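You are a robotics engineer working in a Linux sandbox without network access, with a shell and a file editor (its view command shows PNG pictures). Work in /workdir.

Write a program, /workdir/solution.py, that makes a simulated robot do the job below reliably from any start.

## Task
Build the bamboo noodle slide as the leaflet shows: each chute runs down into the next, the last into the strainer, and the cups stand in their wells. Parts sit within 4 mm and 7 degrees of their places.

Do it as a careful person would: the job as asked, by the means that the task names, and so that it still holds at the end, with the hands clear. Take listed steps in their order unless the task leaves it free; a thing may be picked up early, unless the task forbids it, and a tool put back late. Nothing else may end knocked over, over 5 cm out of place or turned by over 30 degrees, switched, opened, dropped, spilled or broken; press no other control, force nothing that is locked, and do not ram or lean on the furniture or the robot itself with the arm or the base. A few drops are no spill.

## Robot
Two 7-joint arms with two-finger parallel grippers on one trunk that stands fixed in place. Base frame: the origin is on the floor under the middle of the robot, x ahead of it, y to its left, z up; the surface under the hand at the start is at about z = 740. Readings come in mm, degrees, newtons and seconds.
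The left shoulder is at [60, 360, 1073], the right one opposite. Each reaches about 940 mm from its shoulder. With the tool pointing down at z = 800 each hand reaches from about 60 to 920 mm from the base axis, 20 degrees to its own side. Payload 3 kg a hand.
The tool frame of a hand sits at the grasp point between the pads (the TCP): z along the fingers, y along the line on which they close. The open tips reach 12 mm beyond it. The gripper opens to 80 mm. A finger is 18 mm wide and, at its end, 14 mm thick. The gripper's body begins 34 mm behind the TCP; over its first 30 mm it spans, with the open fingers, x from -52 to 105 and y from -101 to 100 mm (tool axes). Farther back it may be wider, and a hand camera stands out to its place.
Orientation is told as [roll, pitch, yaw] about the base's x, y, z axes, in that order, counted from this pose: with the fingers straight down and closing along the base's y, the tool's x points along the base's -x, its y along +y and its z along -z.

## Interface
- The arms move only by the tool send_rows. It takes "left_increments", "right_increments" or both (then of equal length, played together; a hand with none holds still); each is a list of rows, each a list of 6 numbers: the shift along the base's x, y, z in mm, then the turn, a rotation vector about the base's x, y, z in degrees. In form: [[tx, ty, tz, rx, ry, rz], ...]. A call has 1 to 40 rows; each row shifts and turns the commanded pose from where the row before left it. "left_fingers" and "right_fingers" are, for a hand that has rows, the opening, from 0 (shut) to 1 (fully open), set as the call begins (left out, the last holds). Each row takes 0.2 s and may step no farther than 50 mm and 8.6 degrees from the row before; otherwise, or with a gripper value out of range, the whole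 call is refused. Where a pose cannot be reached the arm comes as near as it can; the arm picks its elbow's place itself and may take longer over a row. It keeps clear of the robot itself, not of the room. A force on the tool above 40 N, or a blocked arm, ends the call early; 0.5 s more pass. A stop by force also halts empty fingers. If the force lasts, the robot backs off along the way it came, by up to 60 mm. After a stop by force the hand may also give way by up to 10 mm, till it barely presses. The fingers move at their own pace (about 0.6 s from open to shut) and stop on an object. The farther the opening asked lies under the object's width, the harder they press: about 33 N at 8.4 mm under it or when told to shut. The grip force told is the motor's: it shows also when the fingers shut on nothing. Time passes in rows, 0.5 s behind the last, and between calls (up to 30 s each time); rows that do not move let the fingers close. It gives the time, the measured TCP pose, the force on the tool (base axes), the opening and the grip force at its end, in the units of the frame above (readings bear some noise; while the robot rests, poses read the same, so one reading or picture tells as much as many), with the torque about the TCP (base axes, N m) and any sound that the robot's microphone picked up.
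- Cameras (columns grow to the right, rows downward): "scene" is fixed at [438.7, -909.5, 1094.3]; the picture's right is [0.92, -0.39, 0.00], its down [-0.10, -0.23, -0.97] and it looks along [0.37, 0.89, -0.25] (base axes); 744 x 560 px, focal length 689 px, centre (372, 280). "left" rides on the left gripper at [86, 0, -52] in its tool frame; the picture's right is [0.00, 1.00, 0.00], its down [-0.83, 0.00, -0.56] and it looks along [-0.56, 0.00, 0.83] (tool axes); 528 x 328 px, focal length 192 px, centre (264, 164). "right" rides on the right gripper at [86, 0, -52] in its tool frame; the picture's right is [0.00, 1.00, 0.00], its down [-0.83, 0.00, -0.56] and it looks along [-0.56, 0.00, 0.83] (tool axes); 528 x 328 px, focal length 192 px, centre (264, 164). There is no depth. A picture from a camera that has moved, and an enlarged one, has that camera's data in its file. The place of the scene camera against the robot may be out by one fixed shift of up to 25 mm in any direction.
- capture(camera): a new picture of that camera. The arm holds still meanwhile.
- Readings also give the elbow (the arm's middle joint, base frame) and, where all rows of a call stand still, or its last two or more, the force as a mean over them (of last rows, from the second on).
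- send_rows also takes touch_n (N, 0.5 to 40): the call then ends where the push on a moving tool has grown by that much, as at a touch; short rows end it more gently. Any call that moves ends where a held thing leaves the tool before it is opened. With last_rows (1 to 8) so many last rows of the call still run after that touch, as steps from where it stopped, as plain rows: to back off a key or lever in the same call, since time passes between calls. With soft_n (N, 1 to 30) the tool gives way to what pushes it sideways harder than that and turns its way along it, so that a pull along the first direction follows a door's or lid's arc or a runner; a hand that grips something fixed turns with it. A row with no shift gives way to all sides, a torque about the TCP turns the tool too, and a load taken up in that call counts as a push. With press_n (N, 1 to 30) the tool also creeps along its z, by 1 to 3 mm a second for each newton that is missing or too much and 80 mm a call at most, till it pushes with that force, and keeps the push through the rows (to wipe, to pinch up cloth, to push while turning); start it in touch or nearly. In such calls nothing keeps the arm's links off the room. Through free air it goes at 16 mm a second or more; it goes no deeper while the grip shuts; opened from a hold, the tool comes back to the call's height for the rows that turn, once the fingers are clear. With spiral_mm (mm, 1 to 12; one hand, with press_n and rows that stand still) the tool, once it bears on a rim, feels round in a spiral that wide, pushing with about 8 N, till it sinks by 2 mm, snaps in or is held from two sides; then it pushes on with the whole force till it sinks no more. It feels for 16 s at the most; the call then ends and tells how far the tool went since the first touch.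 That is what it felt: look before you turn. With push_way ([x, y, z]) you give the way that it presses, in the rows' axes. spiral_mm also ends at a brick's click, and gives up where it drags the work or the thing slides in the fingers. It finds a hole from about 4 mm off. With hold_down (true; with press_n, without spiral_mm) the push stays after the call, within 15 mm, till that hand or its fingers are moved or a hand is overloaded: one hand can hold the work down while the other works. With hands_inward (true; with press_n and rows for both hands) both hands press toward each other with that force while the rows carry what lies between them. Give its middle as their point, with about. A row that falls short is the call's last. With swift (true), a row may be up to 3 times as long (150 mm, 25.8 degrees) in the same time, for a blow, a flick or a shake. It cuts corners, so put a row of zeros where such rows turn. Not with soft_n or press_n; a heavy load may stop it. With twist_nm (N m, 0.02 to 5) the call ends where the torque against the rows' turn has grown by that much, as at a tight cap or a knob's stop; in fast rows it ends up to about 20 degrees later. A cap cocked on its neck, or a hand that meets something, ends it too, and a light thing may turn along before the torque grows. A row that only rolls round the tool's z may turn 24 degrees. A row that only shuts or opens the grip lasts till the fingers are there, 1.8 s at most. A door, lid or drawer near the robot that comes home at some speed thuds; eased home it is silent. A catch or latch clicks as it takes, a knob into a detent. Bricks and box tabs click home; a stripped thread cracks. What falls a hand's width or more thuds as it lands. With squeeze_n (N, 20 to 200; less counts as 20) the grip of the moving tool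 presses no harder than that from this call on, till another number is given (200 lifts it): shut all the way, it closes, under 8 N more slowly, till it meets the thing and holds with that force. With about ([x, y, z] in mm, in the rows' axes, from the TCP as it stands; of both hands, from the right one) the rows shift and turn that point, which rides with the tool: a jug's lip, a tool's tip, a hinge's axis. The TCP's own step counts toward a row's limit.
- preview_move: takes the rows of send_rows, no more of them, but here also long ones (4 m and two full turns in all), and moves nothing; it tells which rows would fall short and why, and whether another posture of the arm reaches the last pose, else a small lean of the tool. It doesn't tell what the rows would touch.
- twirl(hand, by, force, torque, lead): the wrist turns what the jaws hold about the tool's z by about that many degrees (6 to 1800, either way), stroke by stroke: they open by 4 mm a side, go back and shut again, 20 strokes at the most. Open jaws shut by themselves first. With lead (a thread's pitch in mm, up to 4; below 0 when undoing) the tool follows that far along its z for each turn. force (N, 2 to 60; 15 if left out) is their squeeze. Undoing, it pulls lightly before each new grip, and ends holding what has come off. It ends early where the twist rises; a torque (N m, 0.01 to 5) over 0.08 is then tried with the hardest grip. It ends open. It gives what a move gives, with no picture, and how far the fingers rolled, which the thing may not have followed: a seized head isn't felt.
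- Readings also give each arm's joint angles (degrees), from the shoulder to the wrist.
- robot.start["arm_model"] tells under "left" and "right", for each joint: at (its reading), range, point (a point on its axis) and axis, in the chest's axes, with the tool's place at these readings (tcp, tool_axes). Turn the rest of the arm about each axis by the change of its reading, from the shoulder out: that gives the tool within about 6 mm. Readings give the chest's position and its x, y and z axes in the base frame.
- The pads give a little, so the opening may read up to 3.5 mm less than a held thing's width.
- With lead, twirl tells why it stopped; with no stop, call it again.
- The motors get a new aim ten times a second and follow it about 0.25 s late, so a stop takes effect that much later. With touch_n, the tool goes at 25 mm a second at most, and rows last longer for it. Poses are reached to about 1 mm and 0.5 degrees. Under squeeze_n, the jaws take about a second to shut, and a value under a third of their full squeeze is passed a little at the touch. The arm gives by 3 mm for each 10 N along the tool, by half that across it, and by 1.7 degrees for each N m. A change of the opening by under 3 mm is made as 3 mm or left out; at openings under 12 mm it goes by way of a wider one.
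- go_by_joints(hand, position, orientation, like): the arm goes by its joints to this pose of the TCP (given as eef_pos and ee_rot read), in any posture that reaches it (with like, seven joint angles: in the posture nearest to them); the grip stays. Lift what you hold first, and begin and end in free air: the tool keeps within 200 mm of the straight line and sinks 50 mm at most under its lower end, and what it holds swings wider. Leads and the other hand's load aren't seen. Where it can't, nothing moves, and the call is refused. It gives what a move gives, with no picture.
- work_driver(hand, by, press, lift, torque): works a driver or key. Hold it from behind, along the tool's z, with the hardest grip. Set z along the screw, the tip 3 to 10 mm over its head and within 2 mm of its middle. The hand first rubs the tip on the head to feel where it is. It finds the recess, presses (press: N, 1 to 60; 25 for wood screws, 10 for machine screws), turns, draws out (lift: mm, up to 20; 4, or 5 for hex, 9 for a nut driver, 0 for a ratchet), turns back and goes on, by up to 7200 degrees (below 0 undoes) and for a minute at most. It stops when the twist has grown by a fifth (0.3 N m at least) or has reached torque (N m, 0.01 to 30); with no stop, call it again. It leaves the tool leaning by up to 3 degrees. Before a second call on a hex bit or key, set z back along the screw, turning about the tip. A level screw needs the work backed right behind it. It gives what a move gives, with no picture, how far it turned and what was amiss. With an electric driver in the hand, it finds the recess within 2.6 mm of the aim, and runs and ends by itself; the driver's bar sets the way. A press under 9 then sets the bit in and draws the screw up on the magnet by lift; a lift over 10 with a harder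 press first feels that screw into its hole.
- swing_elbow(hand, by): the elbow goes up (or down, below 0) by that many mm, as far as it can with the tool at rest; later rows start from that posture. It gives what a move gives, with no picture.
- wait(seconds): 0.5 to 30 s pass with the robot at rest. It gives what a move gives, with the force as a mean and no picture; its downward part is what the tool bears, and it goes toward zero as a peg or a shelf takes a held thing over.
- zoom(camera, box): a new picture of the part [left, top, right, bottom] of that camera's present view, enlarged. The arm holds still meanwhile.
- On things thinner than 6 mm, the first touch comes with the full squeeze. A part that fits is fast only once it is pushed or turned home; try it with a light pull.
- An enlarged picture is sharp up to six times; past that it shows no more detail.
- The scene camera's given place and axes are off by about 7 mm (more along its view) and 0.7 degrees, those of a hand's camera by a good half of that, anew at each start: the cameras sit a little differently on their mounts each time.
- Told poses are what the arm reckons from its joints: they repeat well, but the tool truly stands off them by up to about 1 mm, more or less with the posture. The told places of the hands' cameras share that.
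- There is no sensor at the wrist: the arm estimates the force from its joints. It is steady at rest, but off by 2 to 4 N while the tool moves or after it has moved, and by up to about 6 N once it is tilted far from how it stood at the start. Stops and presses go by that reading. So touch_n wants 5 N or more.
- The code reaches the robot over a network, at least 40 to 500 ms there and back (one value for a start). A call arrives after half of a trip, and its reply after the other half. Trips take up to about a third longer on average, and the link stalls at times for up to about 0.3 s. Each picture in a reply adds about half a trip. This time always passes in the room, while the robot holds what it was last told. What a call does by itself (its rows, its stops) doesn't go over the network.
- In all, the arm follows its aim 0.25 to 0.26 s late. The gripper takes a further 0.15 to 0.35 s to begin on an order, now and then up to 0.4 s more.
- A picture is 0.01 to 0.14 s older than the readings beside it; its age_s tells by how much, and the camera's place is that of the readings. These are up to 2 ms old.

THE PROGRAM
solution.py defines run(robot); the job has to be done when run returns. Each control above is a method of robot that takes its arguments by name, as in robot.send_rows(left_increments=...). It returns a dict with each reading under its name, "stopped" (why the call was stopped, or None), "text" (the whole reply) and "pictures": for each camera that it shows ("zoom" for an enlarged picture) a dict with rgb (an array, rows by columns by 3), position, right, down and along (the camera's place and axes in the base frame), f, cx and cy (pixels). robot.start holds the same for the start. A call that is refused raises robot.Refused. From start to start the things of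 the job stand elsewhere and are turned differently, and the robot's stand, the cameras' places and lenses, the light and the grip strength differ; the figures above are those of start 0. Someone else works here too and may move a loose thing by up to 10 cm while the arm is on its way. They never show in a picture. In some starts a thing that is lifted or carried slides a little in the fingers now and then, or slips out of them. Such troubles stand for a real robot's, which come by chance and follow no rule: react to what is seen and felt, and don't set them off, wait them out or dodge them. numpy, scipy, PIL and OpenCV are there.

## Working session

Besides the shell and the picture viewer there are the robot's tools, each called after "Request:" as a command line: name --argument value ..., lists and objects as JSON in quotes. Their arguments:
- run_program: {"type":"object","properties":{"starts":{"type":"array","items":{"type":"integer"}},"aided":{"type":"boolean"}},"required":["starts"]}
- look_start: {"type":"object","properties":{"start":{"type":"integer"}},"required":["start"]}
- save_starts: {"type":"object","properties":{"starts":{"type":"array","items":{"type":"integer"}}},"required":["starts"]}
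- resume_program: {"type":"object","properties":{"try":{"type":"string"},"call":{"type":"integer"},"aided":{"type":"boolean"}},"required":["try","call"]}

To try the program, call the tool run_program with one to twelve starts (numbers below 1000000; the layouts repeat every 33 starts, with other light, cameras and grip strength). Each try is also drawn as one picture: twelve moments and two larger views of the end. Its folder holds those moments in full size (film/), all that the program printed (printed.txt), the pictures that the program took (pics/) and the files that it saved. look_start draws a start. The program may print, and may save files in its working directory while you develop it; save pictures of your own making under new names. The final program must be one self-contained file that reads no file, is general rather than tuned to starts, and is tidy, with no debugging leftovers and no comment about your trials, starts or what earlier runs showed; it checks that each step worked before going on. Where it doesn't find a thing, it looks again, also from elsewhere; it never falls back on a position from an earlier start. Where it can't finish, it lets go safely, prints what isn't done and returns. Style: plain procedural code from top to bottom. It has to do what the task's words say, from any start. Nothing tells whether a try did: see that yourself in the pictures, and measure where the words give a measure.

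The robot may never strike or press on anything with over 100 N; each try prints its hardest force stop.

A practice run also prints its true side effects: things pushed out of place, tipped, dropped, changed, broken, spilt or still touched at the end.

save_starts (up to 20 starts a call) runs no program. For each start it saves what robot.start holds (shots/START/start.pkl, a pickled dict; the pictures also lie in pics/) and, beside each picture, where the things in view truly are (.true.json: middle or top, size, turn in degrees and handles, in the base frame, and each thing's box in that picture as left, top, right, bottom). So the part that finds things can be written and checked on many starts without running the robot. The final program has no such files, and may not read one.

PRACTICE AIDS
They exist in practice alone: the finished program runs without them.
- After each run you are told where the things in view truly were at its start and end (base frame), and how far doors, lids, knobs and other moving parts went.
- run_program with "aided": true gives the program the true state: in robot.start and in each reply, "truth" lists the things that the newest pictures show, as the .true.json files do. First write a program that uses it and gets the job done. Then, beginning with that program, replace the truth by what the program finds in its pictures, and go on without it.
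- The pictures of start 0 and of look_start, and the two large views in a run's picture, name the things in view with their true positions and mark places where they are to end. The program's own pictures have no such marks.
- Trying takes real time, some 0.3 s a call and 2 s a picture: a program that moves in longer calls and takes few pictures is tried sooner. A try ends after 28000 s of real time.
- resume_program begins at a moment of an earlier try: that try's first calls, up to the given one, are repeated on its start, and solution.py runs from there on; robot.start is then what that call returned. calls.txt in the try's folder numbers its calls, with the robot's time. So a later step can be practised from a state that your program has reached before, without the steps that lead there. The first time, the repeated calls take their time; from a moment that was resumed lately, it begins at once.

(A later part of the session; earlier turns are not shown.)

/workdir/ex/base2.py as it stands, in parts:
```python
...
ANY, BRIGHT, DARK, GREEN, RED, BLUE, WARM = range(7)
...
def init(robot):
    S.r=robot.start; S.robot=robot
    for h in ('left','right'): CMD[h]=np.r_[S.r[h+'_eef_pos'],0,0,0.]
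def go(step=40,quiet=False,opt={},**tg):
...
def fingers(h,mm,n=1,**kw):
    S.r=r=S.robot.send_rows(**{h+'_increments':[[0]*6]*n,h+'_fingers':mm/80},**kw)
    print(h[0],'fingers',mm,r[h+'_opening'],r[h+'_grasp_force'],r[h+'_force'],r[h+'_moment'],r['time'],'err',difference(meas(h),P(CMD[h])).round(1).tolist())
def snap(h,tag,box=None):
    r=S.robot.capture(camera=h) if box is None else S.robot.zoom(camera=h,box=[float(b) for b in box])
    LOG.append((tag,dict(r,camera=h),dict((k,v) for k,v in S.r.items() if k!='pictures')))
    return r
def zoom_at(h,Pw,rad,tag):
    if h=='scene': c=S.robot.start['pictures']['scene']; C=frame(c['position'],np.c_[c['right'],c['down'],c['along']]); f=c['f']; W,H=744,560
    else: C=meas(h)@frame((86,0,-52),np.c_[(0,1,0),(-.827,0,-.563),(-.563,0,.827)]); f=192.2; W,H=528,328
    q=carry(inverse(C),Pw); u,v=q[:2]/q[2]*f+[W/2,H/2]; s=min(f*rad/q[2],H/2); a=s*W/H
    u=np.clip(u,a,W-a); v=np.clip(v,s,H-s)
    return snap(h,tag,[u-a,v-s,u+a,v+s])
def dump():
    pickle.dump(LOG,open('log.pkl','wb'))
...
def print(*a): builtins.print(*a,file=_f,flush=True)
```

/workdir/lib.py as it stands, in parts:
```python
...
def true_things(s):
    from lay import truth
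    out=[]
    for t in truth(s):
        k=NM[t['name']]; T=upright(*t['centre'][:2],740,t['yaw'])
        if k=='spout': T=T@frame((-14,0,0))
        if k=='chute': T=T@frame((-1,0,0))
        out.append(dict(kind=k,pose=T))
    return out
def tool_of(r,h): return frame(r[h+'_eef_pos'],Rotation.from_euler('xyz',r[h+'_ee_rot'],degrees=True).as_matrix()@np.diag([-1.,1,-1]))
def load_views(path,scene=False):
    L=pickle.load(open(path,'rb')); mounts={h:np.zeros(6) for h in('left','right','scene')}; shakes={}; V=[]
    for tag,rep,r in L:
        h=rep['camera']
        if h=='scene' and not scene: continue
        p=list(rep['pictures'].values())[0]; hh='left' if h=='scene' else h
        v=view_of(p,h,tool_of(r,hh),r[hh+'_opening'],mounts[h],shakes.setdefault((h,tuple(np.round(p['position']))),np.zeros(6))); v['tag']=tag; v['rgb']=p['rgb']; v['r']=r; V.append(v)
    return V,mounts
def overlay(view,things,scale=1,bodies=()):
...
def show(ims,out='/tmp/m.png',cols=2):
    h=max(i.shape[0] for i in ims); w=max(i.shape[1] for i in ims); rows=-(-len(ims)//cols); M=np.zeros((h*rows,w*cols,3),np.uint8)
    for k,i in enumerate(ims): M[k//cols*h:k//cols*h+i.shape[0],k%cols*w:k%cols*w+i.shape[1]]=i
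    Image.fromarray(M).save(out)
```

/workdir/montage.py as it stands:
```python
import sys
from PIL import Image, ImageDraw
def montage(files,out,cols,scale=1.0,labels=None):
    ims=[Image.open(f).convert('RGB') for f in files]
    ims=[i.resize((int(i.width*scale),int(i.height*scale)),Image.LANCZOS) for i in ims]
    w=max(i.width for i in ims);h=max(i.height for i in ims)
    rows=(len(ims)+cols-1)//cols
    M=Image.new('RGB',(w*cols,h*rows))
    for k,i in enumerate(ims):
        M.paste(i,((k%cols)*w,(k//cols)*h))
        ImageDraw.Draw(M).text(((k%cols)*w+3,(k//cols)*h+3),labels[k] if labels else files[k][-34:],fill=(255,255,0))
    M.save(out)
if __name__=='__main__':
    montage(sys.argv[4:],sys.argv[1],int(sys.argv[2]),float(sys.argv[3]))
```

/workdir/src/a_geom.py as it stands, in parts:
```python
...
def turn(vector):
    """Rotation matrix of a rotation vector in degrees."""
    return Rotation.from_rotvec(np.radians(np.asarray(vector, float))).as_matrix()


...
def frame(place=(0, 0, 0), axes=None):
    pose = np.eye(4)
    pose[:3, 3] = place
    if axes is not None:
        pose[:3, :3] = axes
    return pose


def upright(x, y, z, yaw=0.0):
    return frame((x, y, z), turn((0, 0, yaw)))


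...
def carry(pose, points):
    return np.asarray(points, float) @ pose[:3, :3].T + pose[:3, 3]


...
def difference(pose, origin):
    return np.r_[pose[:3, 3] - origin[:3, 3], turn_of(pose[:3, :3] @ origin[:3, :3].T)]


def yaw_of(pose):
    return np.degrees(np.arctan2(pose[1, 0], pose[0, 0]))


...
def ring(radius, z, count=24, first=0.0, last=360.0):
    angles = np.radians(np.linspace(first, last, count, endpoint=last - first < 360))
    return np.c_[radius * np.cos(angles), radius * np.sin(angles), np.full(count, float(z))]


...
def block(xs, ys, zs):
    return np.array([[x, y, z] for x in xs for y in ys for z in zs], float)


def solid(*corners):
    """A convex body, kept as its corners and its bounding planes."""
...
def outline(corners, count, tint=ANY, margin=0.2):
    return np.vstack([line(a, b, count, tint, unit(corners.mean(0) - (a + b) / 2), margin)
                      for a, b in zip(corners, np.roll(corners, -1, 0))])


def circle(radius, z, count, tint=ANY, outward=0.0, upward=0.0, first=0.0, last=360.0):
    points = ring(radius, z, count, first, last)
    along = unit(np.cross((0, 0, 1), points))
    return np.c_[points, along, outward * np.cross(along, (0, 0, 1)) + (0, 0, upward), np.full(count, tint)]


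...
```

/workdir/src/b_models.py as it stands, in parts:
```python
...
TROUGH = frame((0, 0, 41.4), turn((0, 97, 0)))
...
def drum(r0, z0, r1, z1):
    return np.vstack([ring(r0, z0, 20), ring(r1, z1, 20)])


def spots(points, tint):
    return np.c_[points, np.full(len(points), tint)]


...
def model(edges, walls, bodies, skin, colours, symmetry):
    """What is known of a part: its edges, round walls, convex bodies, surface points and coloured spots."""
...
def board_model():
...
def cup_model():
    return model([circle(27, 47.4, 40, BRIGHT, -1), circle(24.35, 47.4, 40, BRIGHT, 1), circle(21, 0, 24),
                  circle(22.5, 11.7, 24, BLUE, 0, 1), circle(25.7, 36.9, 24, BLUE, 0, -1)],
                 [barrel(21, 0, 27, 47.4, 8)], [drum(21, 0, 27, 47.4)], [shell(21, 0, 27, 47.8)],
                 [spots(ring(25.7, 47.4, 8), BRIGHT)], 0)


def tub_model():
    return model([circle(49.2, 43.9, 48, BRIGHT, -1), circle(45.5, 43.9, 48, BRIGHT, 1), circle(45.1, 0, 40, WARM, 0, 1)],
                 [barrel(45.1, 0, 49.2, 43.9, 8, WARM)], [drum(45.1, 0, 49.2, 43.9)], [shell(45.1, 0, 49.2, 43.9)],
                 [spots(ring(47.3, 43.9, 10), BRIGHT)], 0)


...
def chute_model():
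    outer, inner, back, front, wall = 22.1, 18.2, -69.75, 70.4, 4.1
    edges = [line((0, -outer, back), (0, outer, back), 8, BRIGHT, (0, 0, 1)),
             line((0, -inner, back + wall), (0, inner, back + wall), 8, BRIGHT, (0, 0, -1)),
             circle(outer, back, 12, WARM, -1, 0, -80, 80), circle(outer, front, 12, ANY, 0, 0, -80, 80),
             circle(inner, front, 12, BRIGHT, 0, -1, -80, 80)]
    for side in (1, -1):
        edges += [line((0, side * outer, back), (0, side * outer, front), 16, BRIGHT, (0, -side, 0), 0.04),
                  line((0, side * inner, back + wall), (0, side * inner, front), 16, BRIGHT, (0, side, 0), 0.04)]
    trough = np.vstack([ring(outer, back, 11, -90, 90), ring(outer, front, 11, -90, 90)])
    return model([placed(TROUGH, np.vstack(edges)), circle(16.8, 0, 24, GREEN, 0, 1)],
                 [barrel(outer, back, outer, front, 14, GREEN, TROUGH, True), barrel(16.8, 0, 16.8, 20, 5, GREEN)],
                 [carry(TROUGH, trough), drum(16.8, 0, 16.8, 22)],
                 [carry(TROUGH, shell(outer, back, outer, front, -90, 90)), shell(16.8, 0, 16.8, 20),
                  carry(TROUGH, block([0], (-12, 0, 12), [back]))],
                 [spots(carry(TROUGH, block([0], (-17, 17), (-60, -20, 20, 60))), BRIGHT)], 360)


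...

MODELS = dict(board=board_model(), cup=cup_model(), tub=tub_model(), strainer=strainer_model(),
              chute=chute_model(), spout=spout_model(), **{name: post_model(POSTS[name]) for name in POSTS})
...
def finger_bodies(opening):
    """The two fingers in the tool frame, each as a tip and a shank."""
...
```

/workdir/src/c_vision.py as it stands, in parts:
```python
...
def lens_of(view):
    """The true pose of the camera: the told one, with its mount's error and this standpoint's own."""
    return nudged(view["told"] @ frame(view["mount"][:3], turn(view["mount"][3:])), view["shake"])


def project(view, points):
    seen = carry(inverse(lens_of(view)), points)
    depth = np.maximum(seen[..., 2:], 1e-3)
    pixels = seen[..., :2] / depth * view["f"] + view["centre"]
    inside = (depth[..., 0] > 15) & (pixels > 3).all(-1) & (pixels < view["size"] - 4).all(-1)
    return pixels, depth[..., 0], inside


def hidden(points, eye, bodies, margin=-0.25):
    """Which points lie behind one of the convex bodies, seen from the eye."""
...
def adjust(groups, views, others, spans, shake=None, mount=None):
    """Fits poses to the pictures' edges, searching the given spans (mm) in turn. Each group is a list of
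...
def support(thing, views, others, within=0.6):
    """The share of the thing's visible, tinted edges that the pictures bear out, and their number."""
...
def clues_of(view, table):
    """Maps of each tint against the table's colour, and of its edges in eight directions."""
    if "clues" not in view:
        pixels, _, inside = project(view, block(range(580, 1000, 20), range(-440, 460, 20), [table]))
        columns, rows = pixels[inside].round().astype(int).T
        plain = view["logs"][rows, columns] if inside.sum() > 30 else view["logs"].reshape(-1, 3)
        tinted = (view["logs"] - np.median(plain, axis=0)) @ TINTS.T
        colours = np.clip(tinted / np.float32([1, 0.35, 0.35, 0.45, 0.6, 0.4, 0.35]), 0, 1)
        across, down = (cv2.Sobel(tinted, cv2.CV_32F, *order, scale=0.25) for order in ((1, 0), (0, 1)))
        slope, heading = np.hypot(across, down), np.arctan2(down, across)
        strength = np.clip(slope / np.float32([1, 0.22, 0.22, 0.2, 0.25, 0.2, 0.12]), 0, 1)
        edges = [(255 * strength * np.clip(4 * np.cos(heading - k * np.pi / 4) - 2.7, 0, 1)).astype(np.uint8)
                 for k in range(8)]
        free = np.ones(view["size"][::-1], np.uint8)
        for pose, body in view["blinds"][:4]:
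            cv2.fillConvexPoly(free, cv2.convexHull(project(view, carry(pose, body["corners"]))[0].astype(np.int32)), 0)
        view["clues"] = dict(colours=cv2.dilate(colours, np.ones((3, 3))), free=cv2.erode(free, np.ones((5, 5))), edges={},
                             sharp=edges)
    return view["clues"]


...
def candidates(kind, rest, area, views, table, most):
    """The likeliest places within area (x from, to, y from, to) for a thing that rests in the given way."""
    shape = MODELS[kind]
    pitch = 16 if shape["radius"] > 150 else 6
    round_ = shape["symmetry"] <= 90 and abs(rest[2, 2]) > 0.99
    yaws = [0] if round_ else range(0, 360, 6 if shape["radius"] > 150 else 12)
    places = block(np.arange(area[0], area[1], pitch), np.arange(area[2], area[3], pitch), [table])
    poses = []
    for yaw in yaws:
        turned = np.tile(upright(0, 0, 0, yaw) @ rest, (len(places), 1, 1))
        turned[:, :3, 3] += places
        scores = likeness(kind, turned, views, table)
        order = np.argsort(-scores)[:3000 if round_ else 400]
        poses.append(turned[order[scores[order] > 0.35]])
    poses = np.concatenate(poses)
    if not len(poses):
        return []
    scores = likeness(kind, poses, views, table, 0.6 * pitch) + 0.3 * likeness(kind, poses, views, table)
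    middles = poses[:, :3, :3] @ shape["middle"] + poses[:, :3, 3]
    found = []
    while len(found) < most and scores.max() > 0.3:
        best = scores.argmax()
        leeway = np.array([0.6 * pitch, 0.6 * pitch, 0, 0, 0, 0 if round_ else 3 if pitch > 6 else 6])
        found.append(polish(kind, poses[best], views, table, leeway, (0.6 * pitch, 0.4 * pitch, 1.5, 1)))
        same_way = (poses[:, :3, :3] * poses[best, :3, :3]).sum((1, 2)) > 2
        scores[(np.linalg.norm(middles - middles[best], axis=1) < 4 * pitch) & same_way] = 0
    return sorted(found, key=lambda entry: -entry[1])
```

View /tmp/m.png

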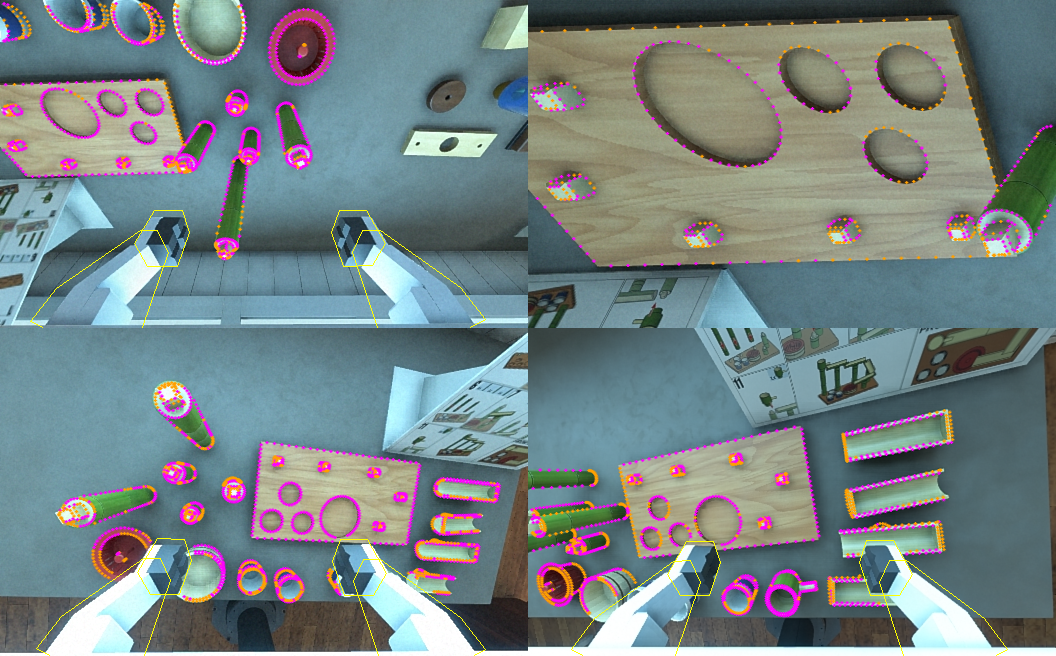

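```bash
cd /workdir && cat > t2.py <<'EOF'
from lib import *
STAND=np.array([5,5,.02,.02,.02,8.])
def calib(s):
    V,mounts=load_views(f'runs/006_start{s}/log.pkl'); T=true_things(s)
    B=dict([t for t in T if t['kind']=='board'][0])
    adjust([([B],np.array([20,20,.3,.01,.01,5.]))],V,[],(10,10,8,6,5,4,3,2,1.5,1,1),np.array([.4,.4,.4,.06,.06,.06]),np.array([4,4,4,.5,.5,.5]))
    return V,T,B
if __name__=='__main__':
  for s in map(int,sys.argv[1:]):
    V,T,B=calib(s); W=[v for v in V if v['tag']=='wide']
    print('start',s,difference(B['pose'],[t for t in T if t['kind']=='board'][0]['pose']))
    for kind in MODELS:
        if kind=='board': continue
        t0=time.time(); n=sum(t['kind']==kind for t in T)
        c=candidates(kind,np.eye(4),(540,1060,-480,520),W,740,2*n+3); out=[]
        for p,sc in c:
            th=dict(kind=kind,pose=p); adjust([([th],STAND)],W,[B],(3,2,1.5)); su,cnt=support(th,W,[B])
            d=min([difference(th['pose'],t['pose']) for t in T if t['kind']==kind],key=lambda d:np.hypot(*d[:2]))
            good=np.hypot(*d[:2])<4 and (MODELS[kind]['symmetry']<360 or abs(d[5])<5)
            out.append(('*%.1f'%np.hypot(*d[:2]) if good else '')+' %.2f/%.2f'%(sc,su))
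        print('  ',kind,'|'.join(out),round(time.time()-t0,1))
EOF
python3 t2.py 1 10 14
```

```text
start 1 [-0.54 -0.44  0.18 -0.01 -0.    0.16]
   cup *0.6 0.87/0.66|*0.4 0.86/0.60|*0.4 0.83/0.60| 0.39/0.19| 0.39/0.16| 0.36/0.16| 0.35/0.13| 0.33/0.17| 0.30/0.20 1.5
   tub *0.6 0.90/0.72| 0.35/0.11| 0.35/0.14| 0.35/0.15| 0.33/0.14 0.5
   strainer *0.3 0.96/0.79|*0.3 0.79/0.79|*3.6 0.66/0.43| 0.36/0.22| 0.34/0.21 0.5
   chute *1.6 0.86/0.68|*1.9 0.84/0.61| 0.54/0.28| 0.39/0.19| 0.38/0.16| 0.38/0.16| 0.37/0.19| 0.37/0.19| 0.37/0.16| 0.36/0.16| 0.33/0.16 2.9
   spout *0.1 0.89/0.75| 0.80/0.59| 0.78/0.60| 0.77/0.57| 0.76/0.55 2.5
   post 1 *0.2 0.82/0.72| 0.43/0.52| 0.41/0.14| 0.39/0.49| 0.26/0.21 0.4
   post 2 *1.0 0.82/0.81| 0.49/0.18| 0.42/0.43| 0.35/0.26| 0.33/0.25 0.4
   post 3 *0.6 0.77/0.74| 0.41/0.43| 0.38/0.17| 0.38/0.29| 0.36/0.15 0.4
   post 4 *0.7 0.71/0.71| 0.49/0.42| 0.43/0.45| 0.40/0.17| 0.37/0.32 0.4
   post 5 *0.5 0.74/0.70|*0.9 0.69/0.61|*3.1 0.52/0.34| 0.47/0.41| 0.41/0.29 0.4
start 10 [-0.38 -0.13 -0.1  -0.    0.    0.1 ]
   cup *0.7 0.83/0.67|*1.1 0.83/0.66|*0.6 0.80/0.61| 0.35/0.18| 0.35/0.16| 0.33/0.16| 0.29/0.15| 0.27/0.18| 0.26/0.15 1.0
   tub *0.7 0.85/0.66| 0.33/0.16| 0.32/0.14| 0.31/0.15| 0.30/0.13 0.5
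   strainer *0.5 1.02/0.83|*0.5 1.01/0.83|*0.4 0.85/0.84| 0.61/0.29| 0.31/0.21 0.4
   chute *2.9 0.83/0.68|*2.1 0.82/0.68|*1.6 0.81/0.60| 0.51/0.27| 0.37/0.18| 0.36/0.17| 0.33/0.12| 0.32/0.12| 0.32/0.14| 0.31/0.13| 0.30/0.13 3.1
   spout *0.7 0.86/0.78| 0.77/0.63| 0.75/0.61| 0.72/0.57| 0.28/0.12 2.8
   post 1 *0.4 0.80/0.74| 0.40/0.17| 0.39/0.53| 0.37/0.51| 0.35/0.15 0.5
   post 2 *0.7 0.75/0.82| 0.42/0.16| 0.38/0.47| 0.37/0.50| 0.37/0.35 0.5
   post 3 *0.4 0.81/0.81| 0.44/0.49| 0.44/0.52| 0.40/0.59| 0.36/0.29 0.5
   post 4 *1.0 0.75/0.86| 0.51/0.61| 0.44/0.54| 0.43/0.43| 0.41/0.22 0.4
   post 5 *0.3 0.73/0.76|*0.3 0.69/0.70| 0.47/0.55| 0.43/0.34| 0.38/0.49 0.5
start 14 [ 0.24  0.79  0.14  0.   -0.   -0.19]
   cup *0.8 0.89/0.68|*0.8 0.85/0.63|*1.2 0.84/0.64| 0.42/0.20| 0.37/0.17| 0.36/0.17| 0.35/0.18| 0.33/0.17| 0.32/0.17 1.1
   tub *0.4 0.89/0.74| 0.33/0.15| 0.30/0.16| 0.29/0.15| 0.26/0.13 0.5
   strainer *0.3 1.02/0.85|*0.3 0.91/0.84|*1.0 0.81/0.79|*2.3 0.78/0.69| 0.32/0.19 0.5
   chute *3.3 0.86/0.71|*2.6 0.85/0.64|*1.6 0.85/0.68|*1.9 0.82/0.72| 0.55/0.29| 0.53/0.25| 0.41/0.20| 0.41/0.20| 0.39/0.15| 0.38/0.21| 0.32/0.15 3.0
   spout *0.7 0.90/0.81| 0.79/0.66| 0.79/0.65| 0.77/0.62| 0.76/0.61 2.8
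   post 1 *1.2 0.80/0.72| 0.42/0.16| 0.41/0.40| 0.39/0.51| 0.38/0.49 0.4
   post 2 *0.9 0.72/0.71| 0.46/0.21| 0.41/0.42| 0.39/0.16| 0.37/0.32 0.4
   post 3 *0.8 0.77/0.72| 0.46/0.17| 0.39/0.47| 0.38/0.21| 0.36/0.34 0.4
   post 4 *0.3 0.74/0.75|*0.7 0.71/0.64| 0.52/0.32| 0.41/0.51| 0.38/0.23 0.4
   post 5 *1.1 0.70/0.66|*3.2 0.54/0.30| 0.44/0.33| 0.42/0.20| 0.38/0.39 0.4
```

```bash
cd /workdir && sed -i "s/if k=='chute': T=T@frame((-1,0,0))/if k=='chute': T=T@frame((1,0,0))/" lib.py && cat > t3.py <<'EOF'
from lib import *
from scipy.optimize import least_squares
V,mounts=load_views('runs/006_start1/log.pkl',True); T=true_things(1)
B=dict([t for t in T if t['kind']=='board'][0])
S=[v for v in V if v['hand']=='scene']
for v in S: v['blinds']=[]
adjust([([B],np.array([.1,.1,.1,.01,.01,.1]))]+[([t],np.array([.3,.3,.1,.01,.01,.5])) for t in T if t['kind']!='board'],S[:1],[],(25,25,20,15,10,10,8,6,5,4,3,2,1.5,1,1),None,np.array([10,10,10,.7,.7,.7]))
print(mounts['scene'],support(B,S,[]))
px=np.array([(1997,1277),(2175,1361),(2057,1549),(1918,1421)])/.991-(1488,1120)
def corners(p):
    P=upright(p[0],p[1],740,p[2])@frame((0,0,0),turn((0,p[3],0)))
    return carry(P,[(0,p[4]/2,p[5]),(0,-p[4]/2,p[5]),(0,-p[4]/2,0),(0,p[4]/2,0)])
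r=least_squares(lambda p:(project(S[0],corners(p))[0]-px).ravel(),[980,-200,0,30,400,300]); print(r.x,r.fun)
ims=[]
for s in (1,2,5,8,10,11,12,14):
    V,mounts=load_views(f'runs/006_start{s}/log.pkl'); W=[v for v in V if v['tag']=='wide']
    xs,ys=np.meshgrid(np.arange(1250,500,-3.),np.arange(900,-600,-3.),indexing='ij'); P=np.c_[xs.ravel(),ys.ravel(),np.full(xs.size,741)]
    st=[]
    for v in W:
        uv,d,ok=project(v,P); ok&=~hidden(P,lens_of(v)[:3,3],v['blinds'],2)
        c=cv2.remap(v['rgb'],uv.reshape(*xs.shape,2).astype(np.float32),None,cv2.INTER_LINEAR).astype(float); c[~ok.reshape(xs.shape)]=np.nan; st.append(c)
    im=np.nan_to_num(np.nanmedian(st,0)).astype(np.uint8); ims.append(im)
show(ims,cols=2)
EOF
python3 t3.py 2>&1 | grep -v Warn
```

```text
  im=np.nan_to_num(np.nanmedian(st,0)).astype(np.uint8); ims.append(im)
[-18.04   1.36  -3.16   0.24   0.74   0.32] (np.float64(0.7408759124087592), 548)
[1014.04 -237.7    -3.08   29.88  422.2   300.43] [ 0.79 -0.36 -0.64  0.21  0.62  0.07 -0.75 -0.01]
```

View /tmp/m.png

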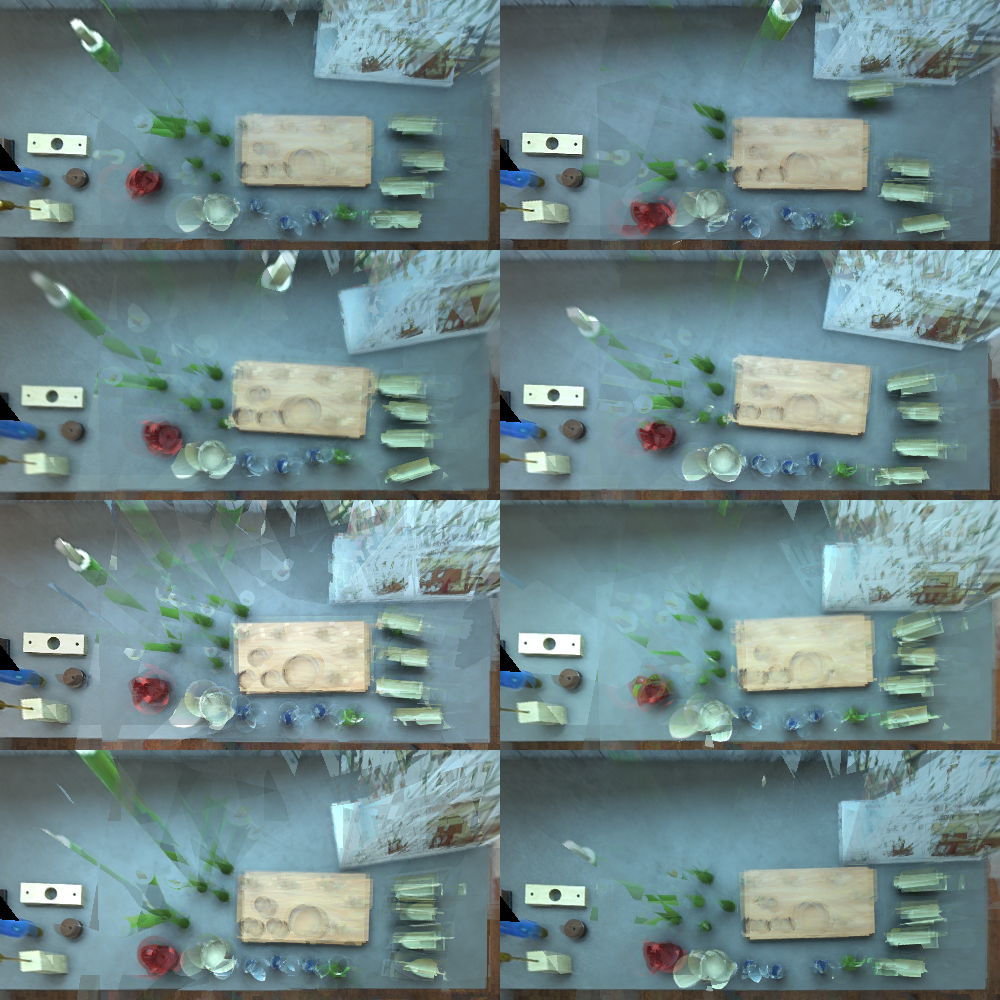

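```bash
cd /workdir && python3 - <<'EOF'
s=open('src/b_models.py').read()
s=s.replace('''MODELS = dict(board=board_model(), cup''','''def leaflet_model():
    card = frame(axes=turn((0, 30, 0)))
    corners = carry(card, [(0, 210, 0), (0, 210, 297), (0, -210, 297), (0, -210, 0)])
    return model([outline(corners, 16, BRIGHT, 0.04)], [], [np.vstack([corners, block([170], (-200, 200), [0])])],
                 [carry(card, block([0], np.linspace(-210, 210, 22), np.linspace(0, 297, 16)))],
                 [spots(carry(card, block([0], (-200, 0, 100, 200), (8, 110, 200))), BRIGHT),
                  spots(carry(card, block([0], (-190, -100), (20, 80))), WARM),
                  spots(block([-14], (-180, -60, 60, 180), [0]), DARK)], 360)


MODELS = dict(board=board_model(), leaflet=leaflet_model(), cup''')
s=s.replace("[spots(carry(TROUGH, block([0], (-17, 17), (-60, -20, 20, 60))), BRIGHT)], 360)",
"""[spots(carry(TROUGH, block([0], (-17, 17), (-60, -20, 20, 60))), BRIGHT),
                  spots(carry(TROUGH, block([0], (-29, 29), (-50, 0, 50))), DARK)], 360)""")
s=s.replace("[spots(ring(25.7, 47.4, 8), BRIGHT)], 0)","[spots(ring(25.7, 47.4, 8), BRIGHT), spots(ring(33, 47.4, 6), DARK)], 0)")
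s=s.replace("[spots(ring(47.3, 43.9, 10), BRIGHT)], 0)","[spots(ring(47.3, 43.9, 10), BRIGHT), spots(ring(56, 43.9, 6), DARK)], 0)")
open('src/b_models.py','w').write(s)
s=open('src/c_vision.py').read()
s=s.replace('''        across, down =''','''        colours[..., DARK] = 1 - colours[..., BRIGHT]
        across, down =''')
s=s.replace("3000 if round_ else 400]","3000 if round_ else 600]")
open('src/c_vision.py','w').write(s)
s=open('t2.py').read()
s=s.replace("""        if kind=='board': continue
""","""        if kind=='board': continue
        if kind=='leaflet':
            t0=time.time(); c=candidates(kind,np.eye(4),(800,1200,-600,400),W,740,4); out=[]
            for p,sc in c:
                th=dict(kind=kind,pose=p); adjust([([th],np.array([10,10,.02,.02,.02,3]))],W,[B],(8,6,4,3,2,1.5)); su,cnt=support(th,W,[B],1.5); out.append('%d,%d,%d %.2f/%.2f'%(*th['pose'][:2,3],yaw_of(th['pose']),sc,su))
            print('  ',kind,'|'.join(out),round(time.time()-t0,1)); continue
""").replace("2*n+3","2*n+2").replace("out.append(('*","if len(out)<n+1: out.append(('*").replace("print('  ',kind,'|'.join(out),round(time.time()-t0,1))\n","print('  ',kind,'|'.join(out),end='')\n")
open('t2.py','w').write(s)
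EOF
(python3 t2.py 1 2 5 8 > /tmp/a.txt &  python3 t2.py 10 11 12 14 > /tmp/b.txt; wait; cat /tmp/a.txt /tmp/b.txt)
```

```text
start 1 [-0.54 -0.44  0.18 -0.01 -0.    0.16]
   leaflet 1008,-246,-3 0.94/0.69|1005,-300,-3 0.66/0.54|1100,-284,25 0.37/0.22|1171,-379,37 0.32/0.17 3.7
   cup *0.6 0.87/0.63|*0.4 0.86/0.60|*0.4 0.83/0.61| 0.41/0.20   tub *0.6 0.89/0.71| 0.39/0.18   strainer *0.3 0.96/0.79|*3.6 0.66/0.43   chute *0.4 0.87/0.68|*0.6 0.86/0.69|*0.3 0.85/0.61|*0.8 0.83/0.74| 0.71/0.44   spout *0.1 0.89/0.75| 0.80/0.59   post 1 *0.2 0.82/0.72| 0.43/0.52   post 2 *1.0 0.82/0.81| 0.49/0.18   post 3 *0.6 0.77/0.74| 0.41/0.43   post 4 *0.7 0.71/0.71| 0.49/0.42   post 5 *0.5 0.74/0.70|*3.1 0.52/0.34start 2 [ 0.45 -0.49  0.06 -0.   -0.01  0.17]
   leaflet 1002,-248,-2 0.76/0.55|1001,-286,-2 0.51/0.38|1089,-281,24 0.37/0.23|1170,-363,68 0.34/0.19 3.1
   cup *0.3 0.85/0.66|*1.0 0.84/0.62|*1.2 0.83/0.61| 0.43/0.23   tub *0.4 0.88/0.72| 0.41/0.19   strainer *0.5 0.97/0.82|*3.0 0.74/0.44   chute *1.3 0.89/0.71|*1.2 0.88/0.67|*2.1 0.88/0.63|*1.7 0.83/0.73| 0.66/0.44   spout *0.8 0.88/0.75| 0.79/0.62   post 1 *0.4 0.82/0.74| 0.39/0.17   post 2 *0.4 0.79/0.75| 0.45/0.44   post 3 *0.5 0.80/0.78| 0.55/0.30   post 4 *0.9 0.78/0.72| 0.49/0.48   post 5 *0.2 0.74/0.75|*1.3 0.57/0.62start 5 [ 0.52  0.03  0.13 -0.   -0.    0.34]
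   leaflet 973,-354,10 0.75/0.55|988,-434,10 0.52/0.37|1183,-412,61 0.29/0.22|1092,-366,38 0.29/0.19 3.1
   cup *0.4 0.82/0.49|*0.8 0.80/0.42|*0.5 0.77/0.46| 0.41/0.19   tub *1.2 0.82/0.47| 0.35/0.12   strainer *0.2 1.02/0.78|*0.3 0.98/0.76   chute *1.1 0.85/0.62|*0.4 0.84/0.60|*0.4 0.83/0.53|*1.1 0.79/0.72| 0.60/0.28   spout *1.1 0.86/0.69| 0.77/0.55   post 1 *1.1 0.78/0.66| 0.38/0.41   post 2 *0.3 0.67/0.65| 0.45/0.20   post 3 *1.0 0.77/0.69| 0.44/0.53   post 4 *0.7 0.72/0.66| 0.51/0.33   post 5 *0.5 0.76/0.67|*1.4 0.71/0.58start 8 [-0.31  0.05 -0.03 -0.   -0.    0.21]
   leaflet 984,-274,-8 0.90/0.74|981,-315,-7 0.54/0.33|1085,-320,20 0.36/0.23|1127,-376,-143 0.34/0.21 3.3
   cup *0.6 0.86/0.65|*0.7 0.86/0.65|*0.3 0.85/0.63| 0.40/0.18   tub *0.5 0.89/0.73| 0.39/0.17   strainer *0.5 0.97/0.84|*0.6 0.85/0.83   chute *0.5 0.88/0.70|*1.2 0.86/0.66|*0.5 0.85/0.73|*0.6 0.85/0.65| 0.64/0.45   spout *1.1 0.89/0.77| 0.79/0.62   post 1 *0.6 0.82/0.73| 0.42/0.35   post 2 *0.6 0.79/0.71| 0.46/0.15   post 3 *0.9 0.79/0.79| 0.43/0.34   post 4 *0.1 0.78/0.85| 0.49/0.48   post 5 *0.6 0.76/0.74| 0.43/0.45start 10 [-0.38 -0.13 -0.1  -0.    0.    0.1 ]
   leaflet 950,-301,1 0.78/0.63|951,-347,1 0.58/0.47|1031,-333,24 0.35/0.22|1189,-350,66 0.33/0.21 4.0
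   cup *0.7 0.84/0.67|*1.1 0.84/0.66|*0.6 0.81/0.60| 0.39/0.18   tub *0.7 0.85/0.66| 0.36/0.17   strainer *0.5 1.02/0.83|*0.5 1.01/0.83   chute *0.9 0.85/0.68|*0.3 0.84/0.67|*0.3 0.83/0.60|*1.3 0.79/0.66| 0.66/0.49   spout *0.7 0.86/0.78| 0.77/0.63   post 1 *0.4 0.80/0.74| 0.40/0.17   post 2 *0.7 0.75/0.82| 0.42/0.16   post 3 *0.4 0.81/0.81| 0.44/0.49   post 4 *1.0 0.75/0.86| 0.51/0.61   post 5 *0.3 0.73/0.76| 0.47/0.55start 11 [-0.3  -1.05  0.07 -0.01 -0.   -0.26]
   leaflet 915,-272,0 0.68/0.49|916,-352,0 0.49/0.32|1164,-332,65 0.32/0.17|1046,-276,41 0.30/0.20 3.4
   cup *1.0 0.85/0.58|*1.2 0.83/0.63|*1.3 0.81/0.58| 0.42/0.20   tub *1.1 0.83/0.67| 0.37/0.14   strainer *0.7 0.92/0.78|*0.7 0.83/0.77   chute *1.0 0.84/0.63|*0.8 0.82/0.60|*1.0 0.81/0.55|*1.7 0.78/0.68|*2.9 0.67/0.44   spout *1.0 0.86/0.70| 0.78/0.55   post 1 *1.1 0.76/0.60| 0.41/0.18   post 2 *0.8 0.77/0.78| 0.45/0.17   post 3 *0.3 0.71/0.68| 0.48/0.52   post 4 *1.1 0.79/0.73| 0.44/0.36   post 5 *0.7 0.65/0.73| 0.44/0.46start 12 [ 0.11  0.81 -0.09  0.   -0.   -0.31]
   leaflet 927,-322,9 0.69/0.53|936,-373,9 0.56/0.39|973,-477,15 0.37/0.26|1017,-341,31 0.33/0.21 3.6
   cup *0.2 0.85/0.59|*0.2 0.85/0.64|*0.3 0.81/0.63| 0.39/0.17   tub *0.3 0.88/0.67| 0.38/0.15   strainer *1.1 1.00/0.89|*1.1 0.99/0.89   chute *0.7 0.87/0.66|*1.0 0.87/0.69|*0.5 0.84/0.71|*0.6 0.83/0.64| 0.57/0.31   spout *0.1 0.86/0.76| 0.76/0.60   post 1 *0.9 0.81/0.84| 0.44/0.56   post 2 *0.6 0.77/0.82| 0.42/0.18   post 3 *0.8 0.70/0.82| 0.40/0.20   post 4 *0.9 0.71/0.77| 0.46/0.53   post 5 *0.3 0.72/0.66| 0.43/0.49start 14 [ 0.24  0.79  0.14  0.   -0.   -0.19]
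   leaflet 916,-331,2 0.64/0.51|918,-380,1 0.50/0.41|993,-363,23 0.30/0.23|1068,-348,40 0.29/0.15 3.4
   cup *0.7 0.89/0.70|*0.6 0.85/0.64|*1.2 0.84/0.64| 0.45/0.20   tub *0.3 0.89/0.74| 0.38/0.15   strainer *0.3 1.02/0.85|*0.3 0.91/0.84   chute *1.1 0.87/0.67|*1.5 0.87/0.70|*0.6 0.86/0.64|*1.2 0.84/0.73|*0.4 0.71/0.61   spout *0.7 0.90/0.81| 0.79/0.66   post 1 *1.2 0.80/0.72| 0.42/0.16   post 2 *0.9 0.72/0.71| 0.46/0.21   post 3 *0.8 0.77/0.72| 0.46/0.17   post 4 *0.3 0.74/0.75|*0.7 0.71/0.64   post 5 *1.1 0.70/0.66|*3.2 0.54/0.30
```

```bash
cd /workdir && cat > ex/e5.py <<'EOF'
def run(robot):
    init(robot)
    go(left=(450,450,1100,0,0,0))
    for q in [(650,-330,960,0,0,-22),(650,-330,960,0,0,68),(650,-330,960,0,0,158),(760,-330,900,40,0,180),(760,-330,900,40,0,0)]:
        go(right=q); fingers('right',34 if q[3] else 80,3)
        zoom_at('scene',carry(P(np.array(q,float)),(0,0,-150)),190,'hand')
        if q[5]==-22 or q[3]: snap('right','own')
    snap('scene','wide')
    dump()
EOF
cat ex/base2.py ex/e5.py > solution.py
```

```text
(no output)
```

Request:
run_program --starts '[0]' --aided true

```text
start 0: the program ran to its end; ended at 32 s after 20 calls; force stops 0; side effects: none; picture: runs/008_start0/film.png
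truly, at the start (base frame, mm): noodle slide board middle [754.0, -25.0, 759.0], turned -91.0 degrees; shortest bamboo post middle [783.0, 271.0, 769.0], turned -129.0 degrees; short bamboo post middle [873.0, 291.0, 790.0], turned -63.0 degrees; medium bamboo post middle [823.0, 208.0, 812.0], turned -98.0 degrees; tall bamboo post middle [759.0, 371.0, 833.0], turned -52.0 degrees; tallest bamboo post middle [938.0, 209.0, 855.0], turned -72.0 degrees; bamboo chute middle [591.0, -306.0, 765.0], turned -74.0 degrees; bamboo chute middle [677.0, -309.0, 765.0], turned 85.0 degrees; bamboo chute middle [768.0, -337.0, 765.0], turned -91.0 degrees; bamboo chute middle [887.0, -327.0, 765.0], turned 88.0 degrees; bamboo water spout middle [593.0, -137.0, 773.0], turned -108.0 degrees; wooden tub middle [604.0, 257.0, 762.0], turned -86.0 degrees; red strainer middle [664.0, 415.0, 765.0], turned -91.0 degrees; dipping cup middle [604.0, 148.0, 764.0], turned -95.0 degrees; dipping cup middle [591.0, 70.0, 764.0], turned -92.0 degrees; dipping cup middle [599.0, -4.0, 764.0], turned -93.0 degrees
truly, at the end (base frame, mm): noodle slide board middle [754.0, -25.0, 759.0], turned -91.0 degrees; shortest bamboo post middle [783.0, 271.0, 769.0], turned -129.0 degrees; short bamboo post middle [873.0, 291.0, 790.0], turned -63.0 degrees; medium bamboo post middle [823.0, 208.0, 812.0], turned -98.0 degrees; tall bamboo post middle [759.0, 371.0, 833.0], turned -52.0 degrees; tallest bamboo post middle [938.0, 209.0, 855.0], turned -72.0 degrees; bamboo chute middle [591.0, -306.0, 765.0], turned -74.0 degrees; bamboo chute middle [677.0, -309.0, 765.0], turned 85.0 degrees; bamboo chute middle [768.0, -337.0, 765.0], turned -91.0 degrees; bamboo chute middle [887.0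, -327.0, 765.0], turned 88.0 degrees; bamboo water spout middle [593.0, -137.0, 773.0], turned -108.0 degrees; wooden tub middle [604.0, 257.0, 762.0], turned -86.0 degrees; red strainer middle [664.0, 415.0, 765.0], turned -91.0 degrees; dipping cup middle [604.0, 148.0, 764.0], turned -95.0 degrees; dipping cup middle [591.0, 70.0, 764.0], turned -92.0 degrees; dipping cup middle [599.0, -4.0, 764.0], turned -93.0 degrees
```

```bash
cd /workdir && cat > t4.py <<'EOF'
from lib import *
V,mounts=load_views('runs/008_start0/log.pkl',True); T=true_things(0)
B=dict([t for t in T if t['kind']=='board'][0])
S=[v for v in V if v['hand']=='scene']
for v in S: v['blinds']=[]
adjust([([B],np.array([.1,.1,.1,.01,.01,.1]))]+[([t],np.array([.3,.3,.1,.01,.01,.5])) for t in T if t['kind']!='board'],S[-1:],[],(25,25,20,15,10,10,8,6,5,4,3,2,1.5,1,1),None,np.array([10,10,10,.7,.7,.7]))
print(mounts['scene'],support(B,S[-1:],[]))
ims=[]
for v in S[:5]:
    tool=tool_of(v['r'],'right'); print(v['r']['right_joint angles'],v['r']['right_elbow'])
    bodies=finger_bodies(v['r']['right_opening'])+[PALM,block((68,106),(-18,18),(-32,-72)),block((-53,-20),(-22,22),(-34,-80)),drum(50,-100,50,-280)]
    im=overlay(v,[],1,[(tool,solid(b)) for b in bodies])
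    for z in range(0,-301,-50):
        for x in (-100,0,100):
            p=project(v,carry(tool,[(x,0,z)]))[0][0]; cv2.circle(im,(int(p[0]),int(p[1])),2,(255,0,0),-1)
    ims.append(im[:,110:630])
own=[v for v in V if v['tag']=='own']
ims.append(np.vstack([overlay(v,[],1,v['blinds'])[48:,4:524] for v in own[:2]]))
show(ims,cols=3)
EOF
python3 t4.py
```

```text
[16.1   0.47  4.46  0.04 -0.77  0.59] (np.float64(0.08791208791208792), 273)
[2.3, 14.7, 0.6, 116.5, -0.2, 49.1, 25.1] [219.9, -353.0, 1358.0]
[-7.1, 14.9, 10.4, 116.4, -3.5, 49.2, -62.7] [221.0, -365.1, 1357.0]
[-16.9, 15.6, 20.7, 116.5, -7.3, 49.1, -150.2] [221.2, -378.2, 1357.0]
[6.7, 33.2, -10.6, 114.8, -38.0, -9.6, -140.3] [301.0, -347.1, 1293.0]
[8.2, 33.5, 1.4, 113.6, 45.1, -9.5, -38.2] [299.9, -324.1, 1290.9]
```

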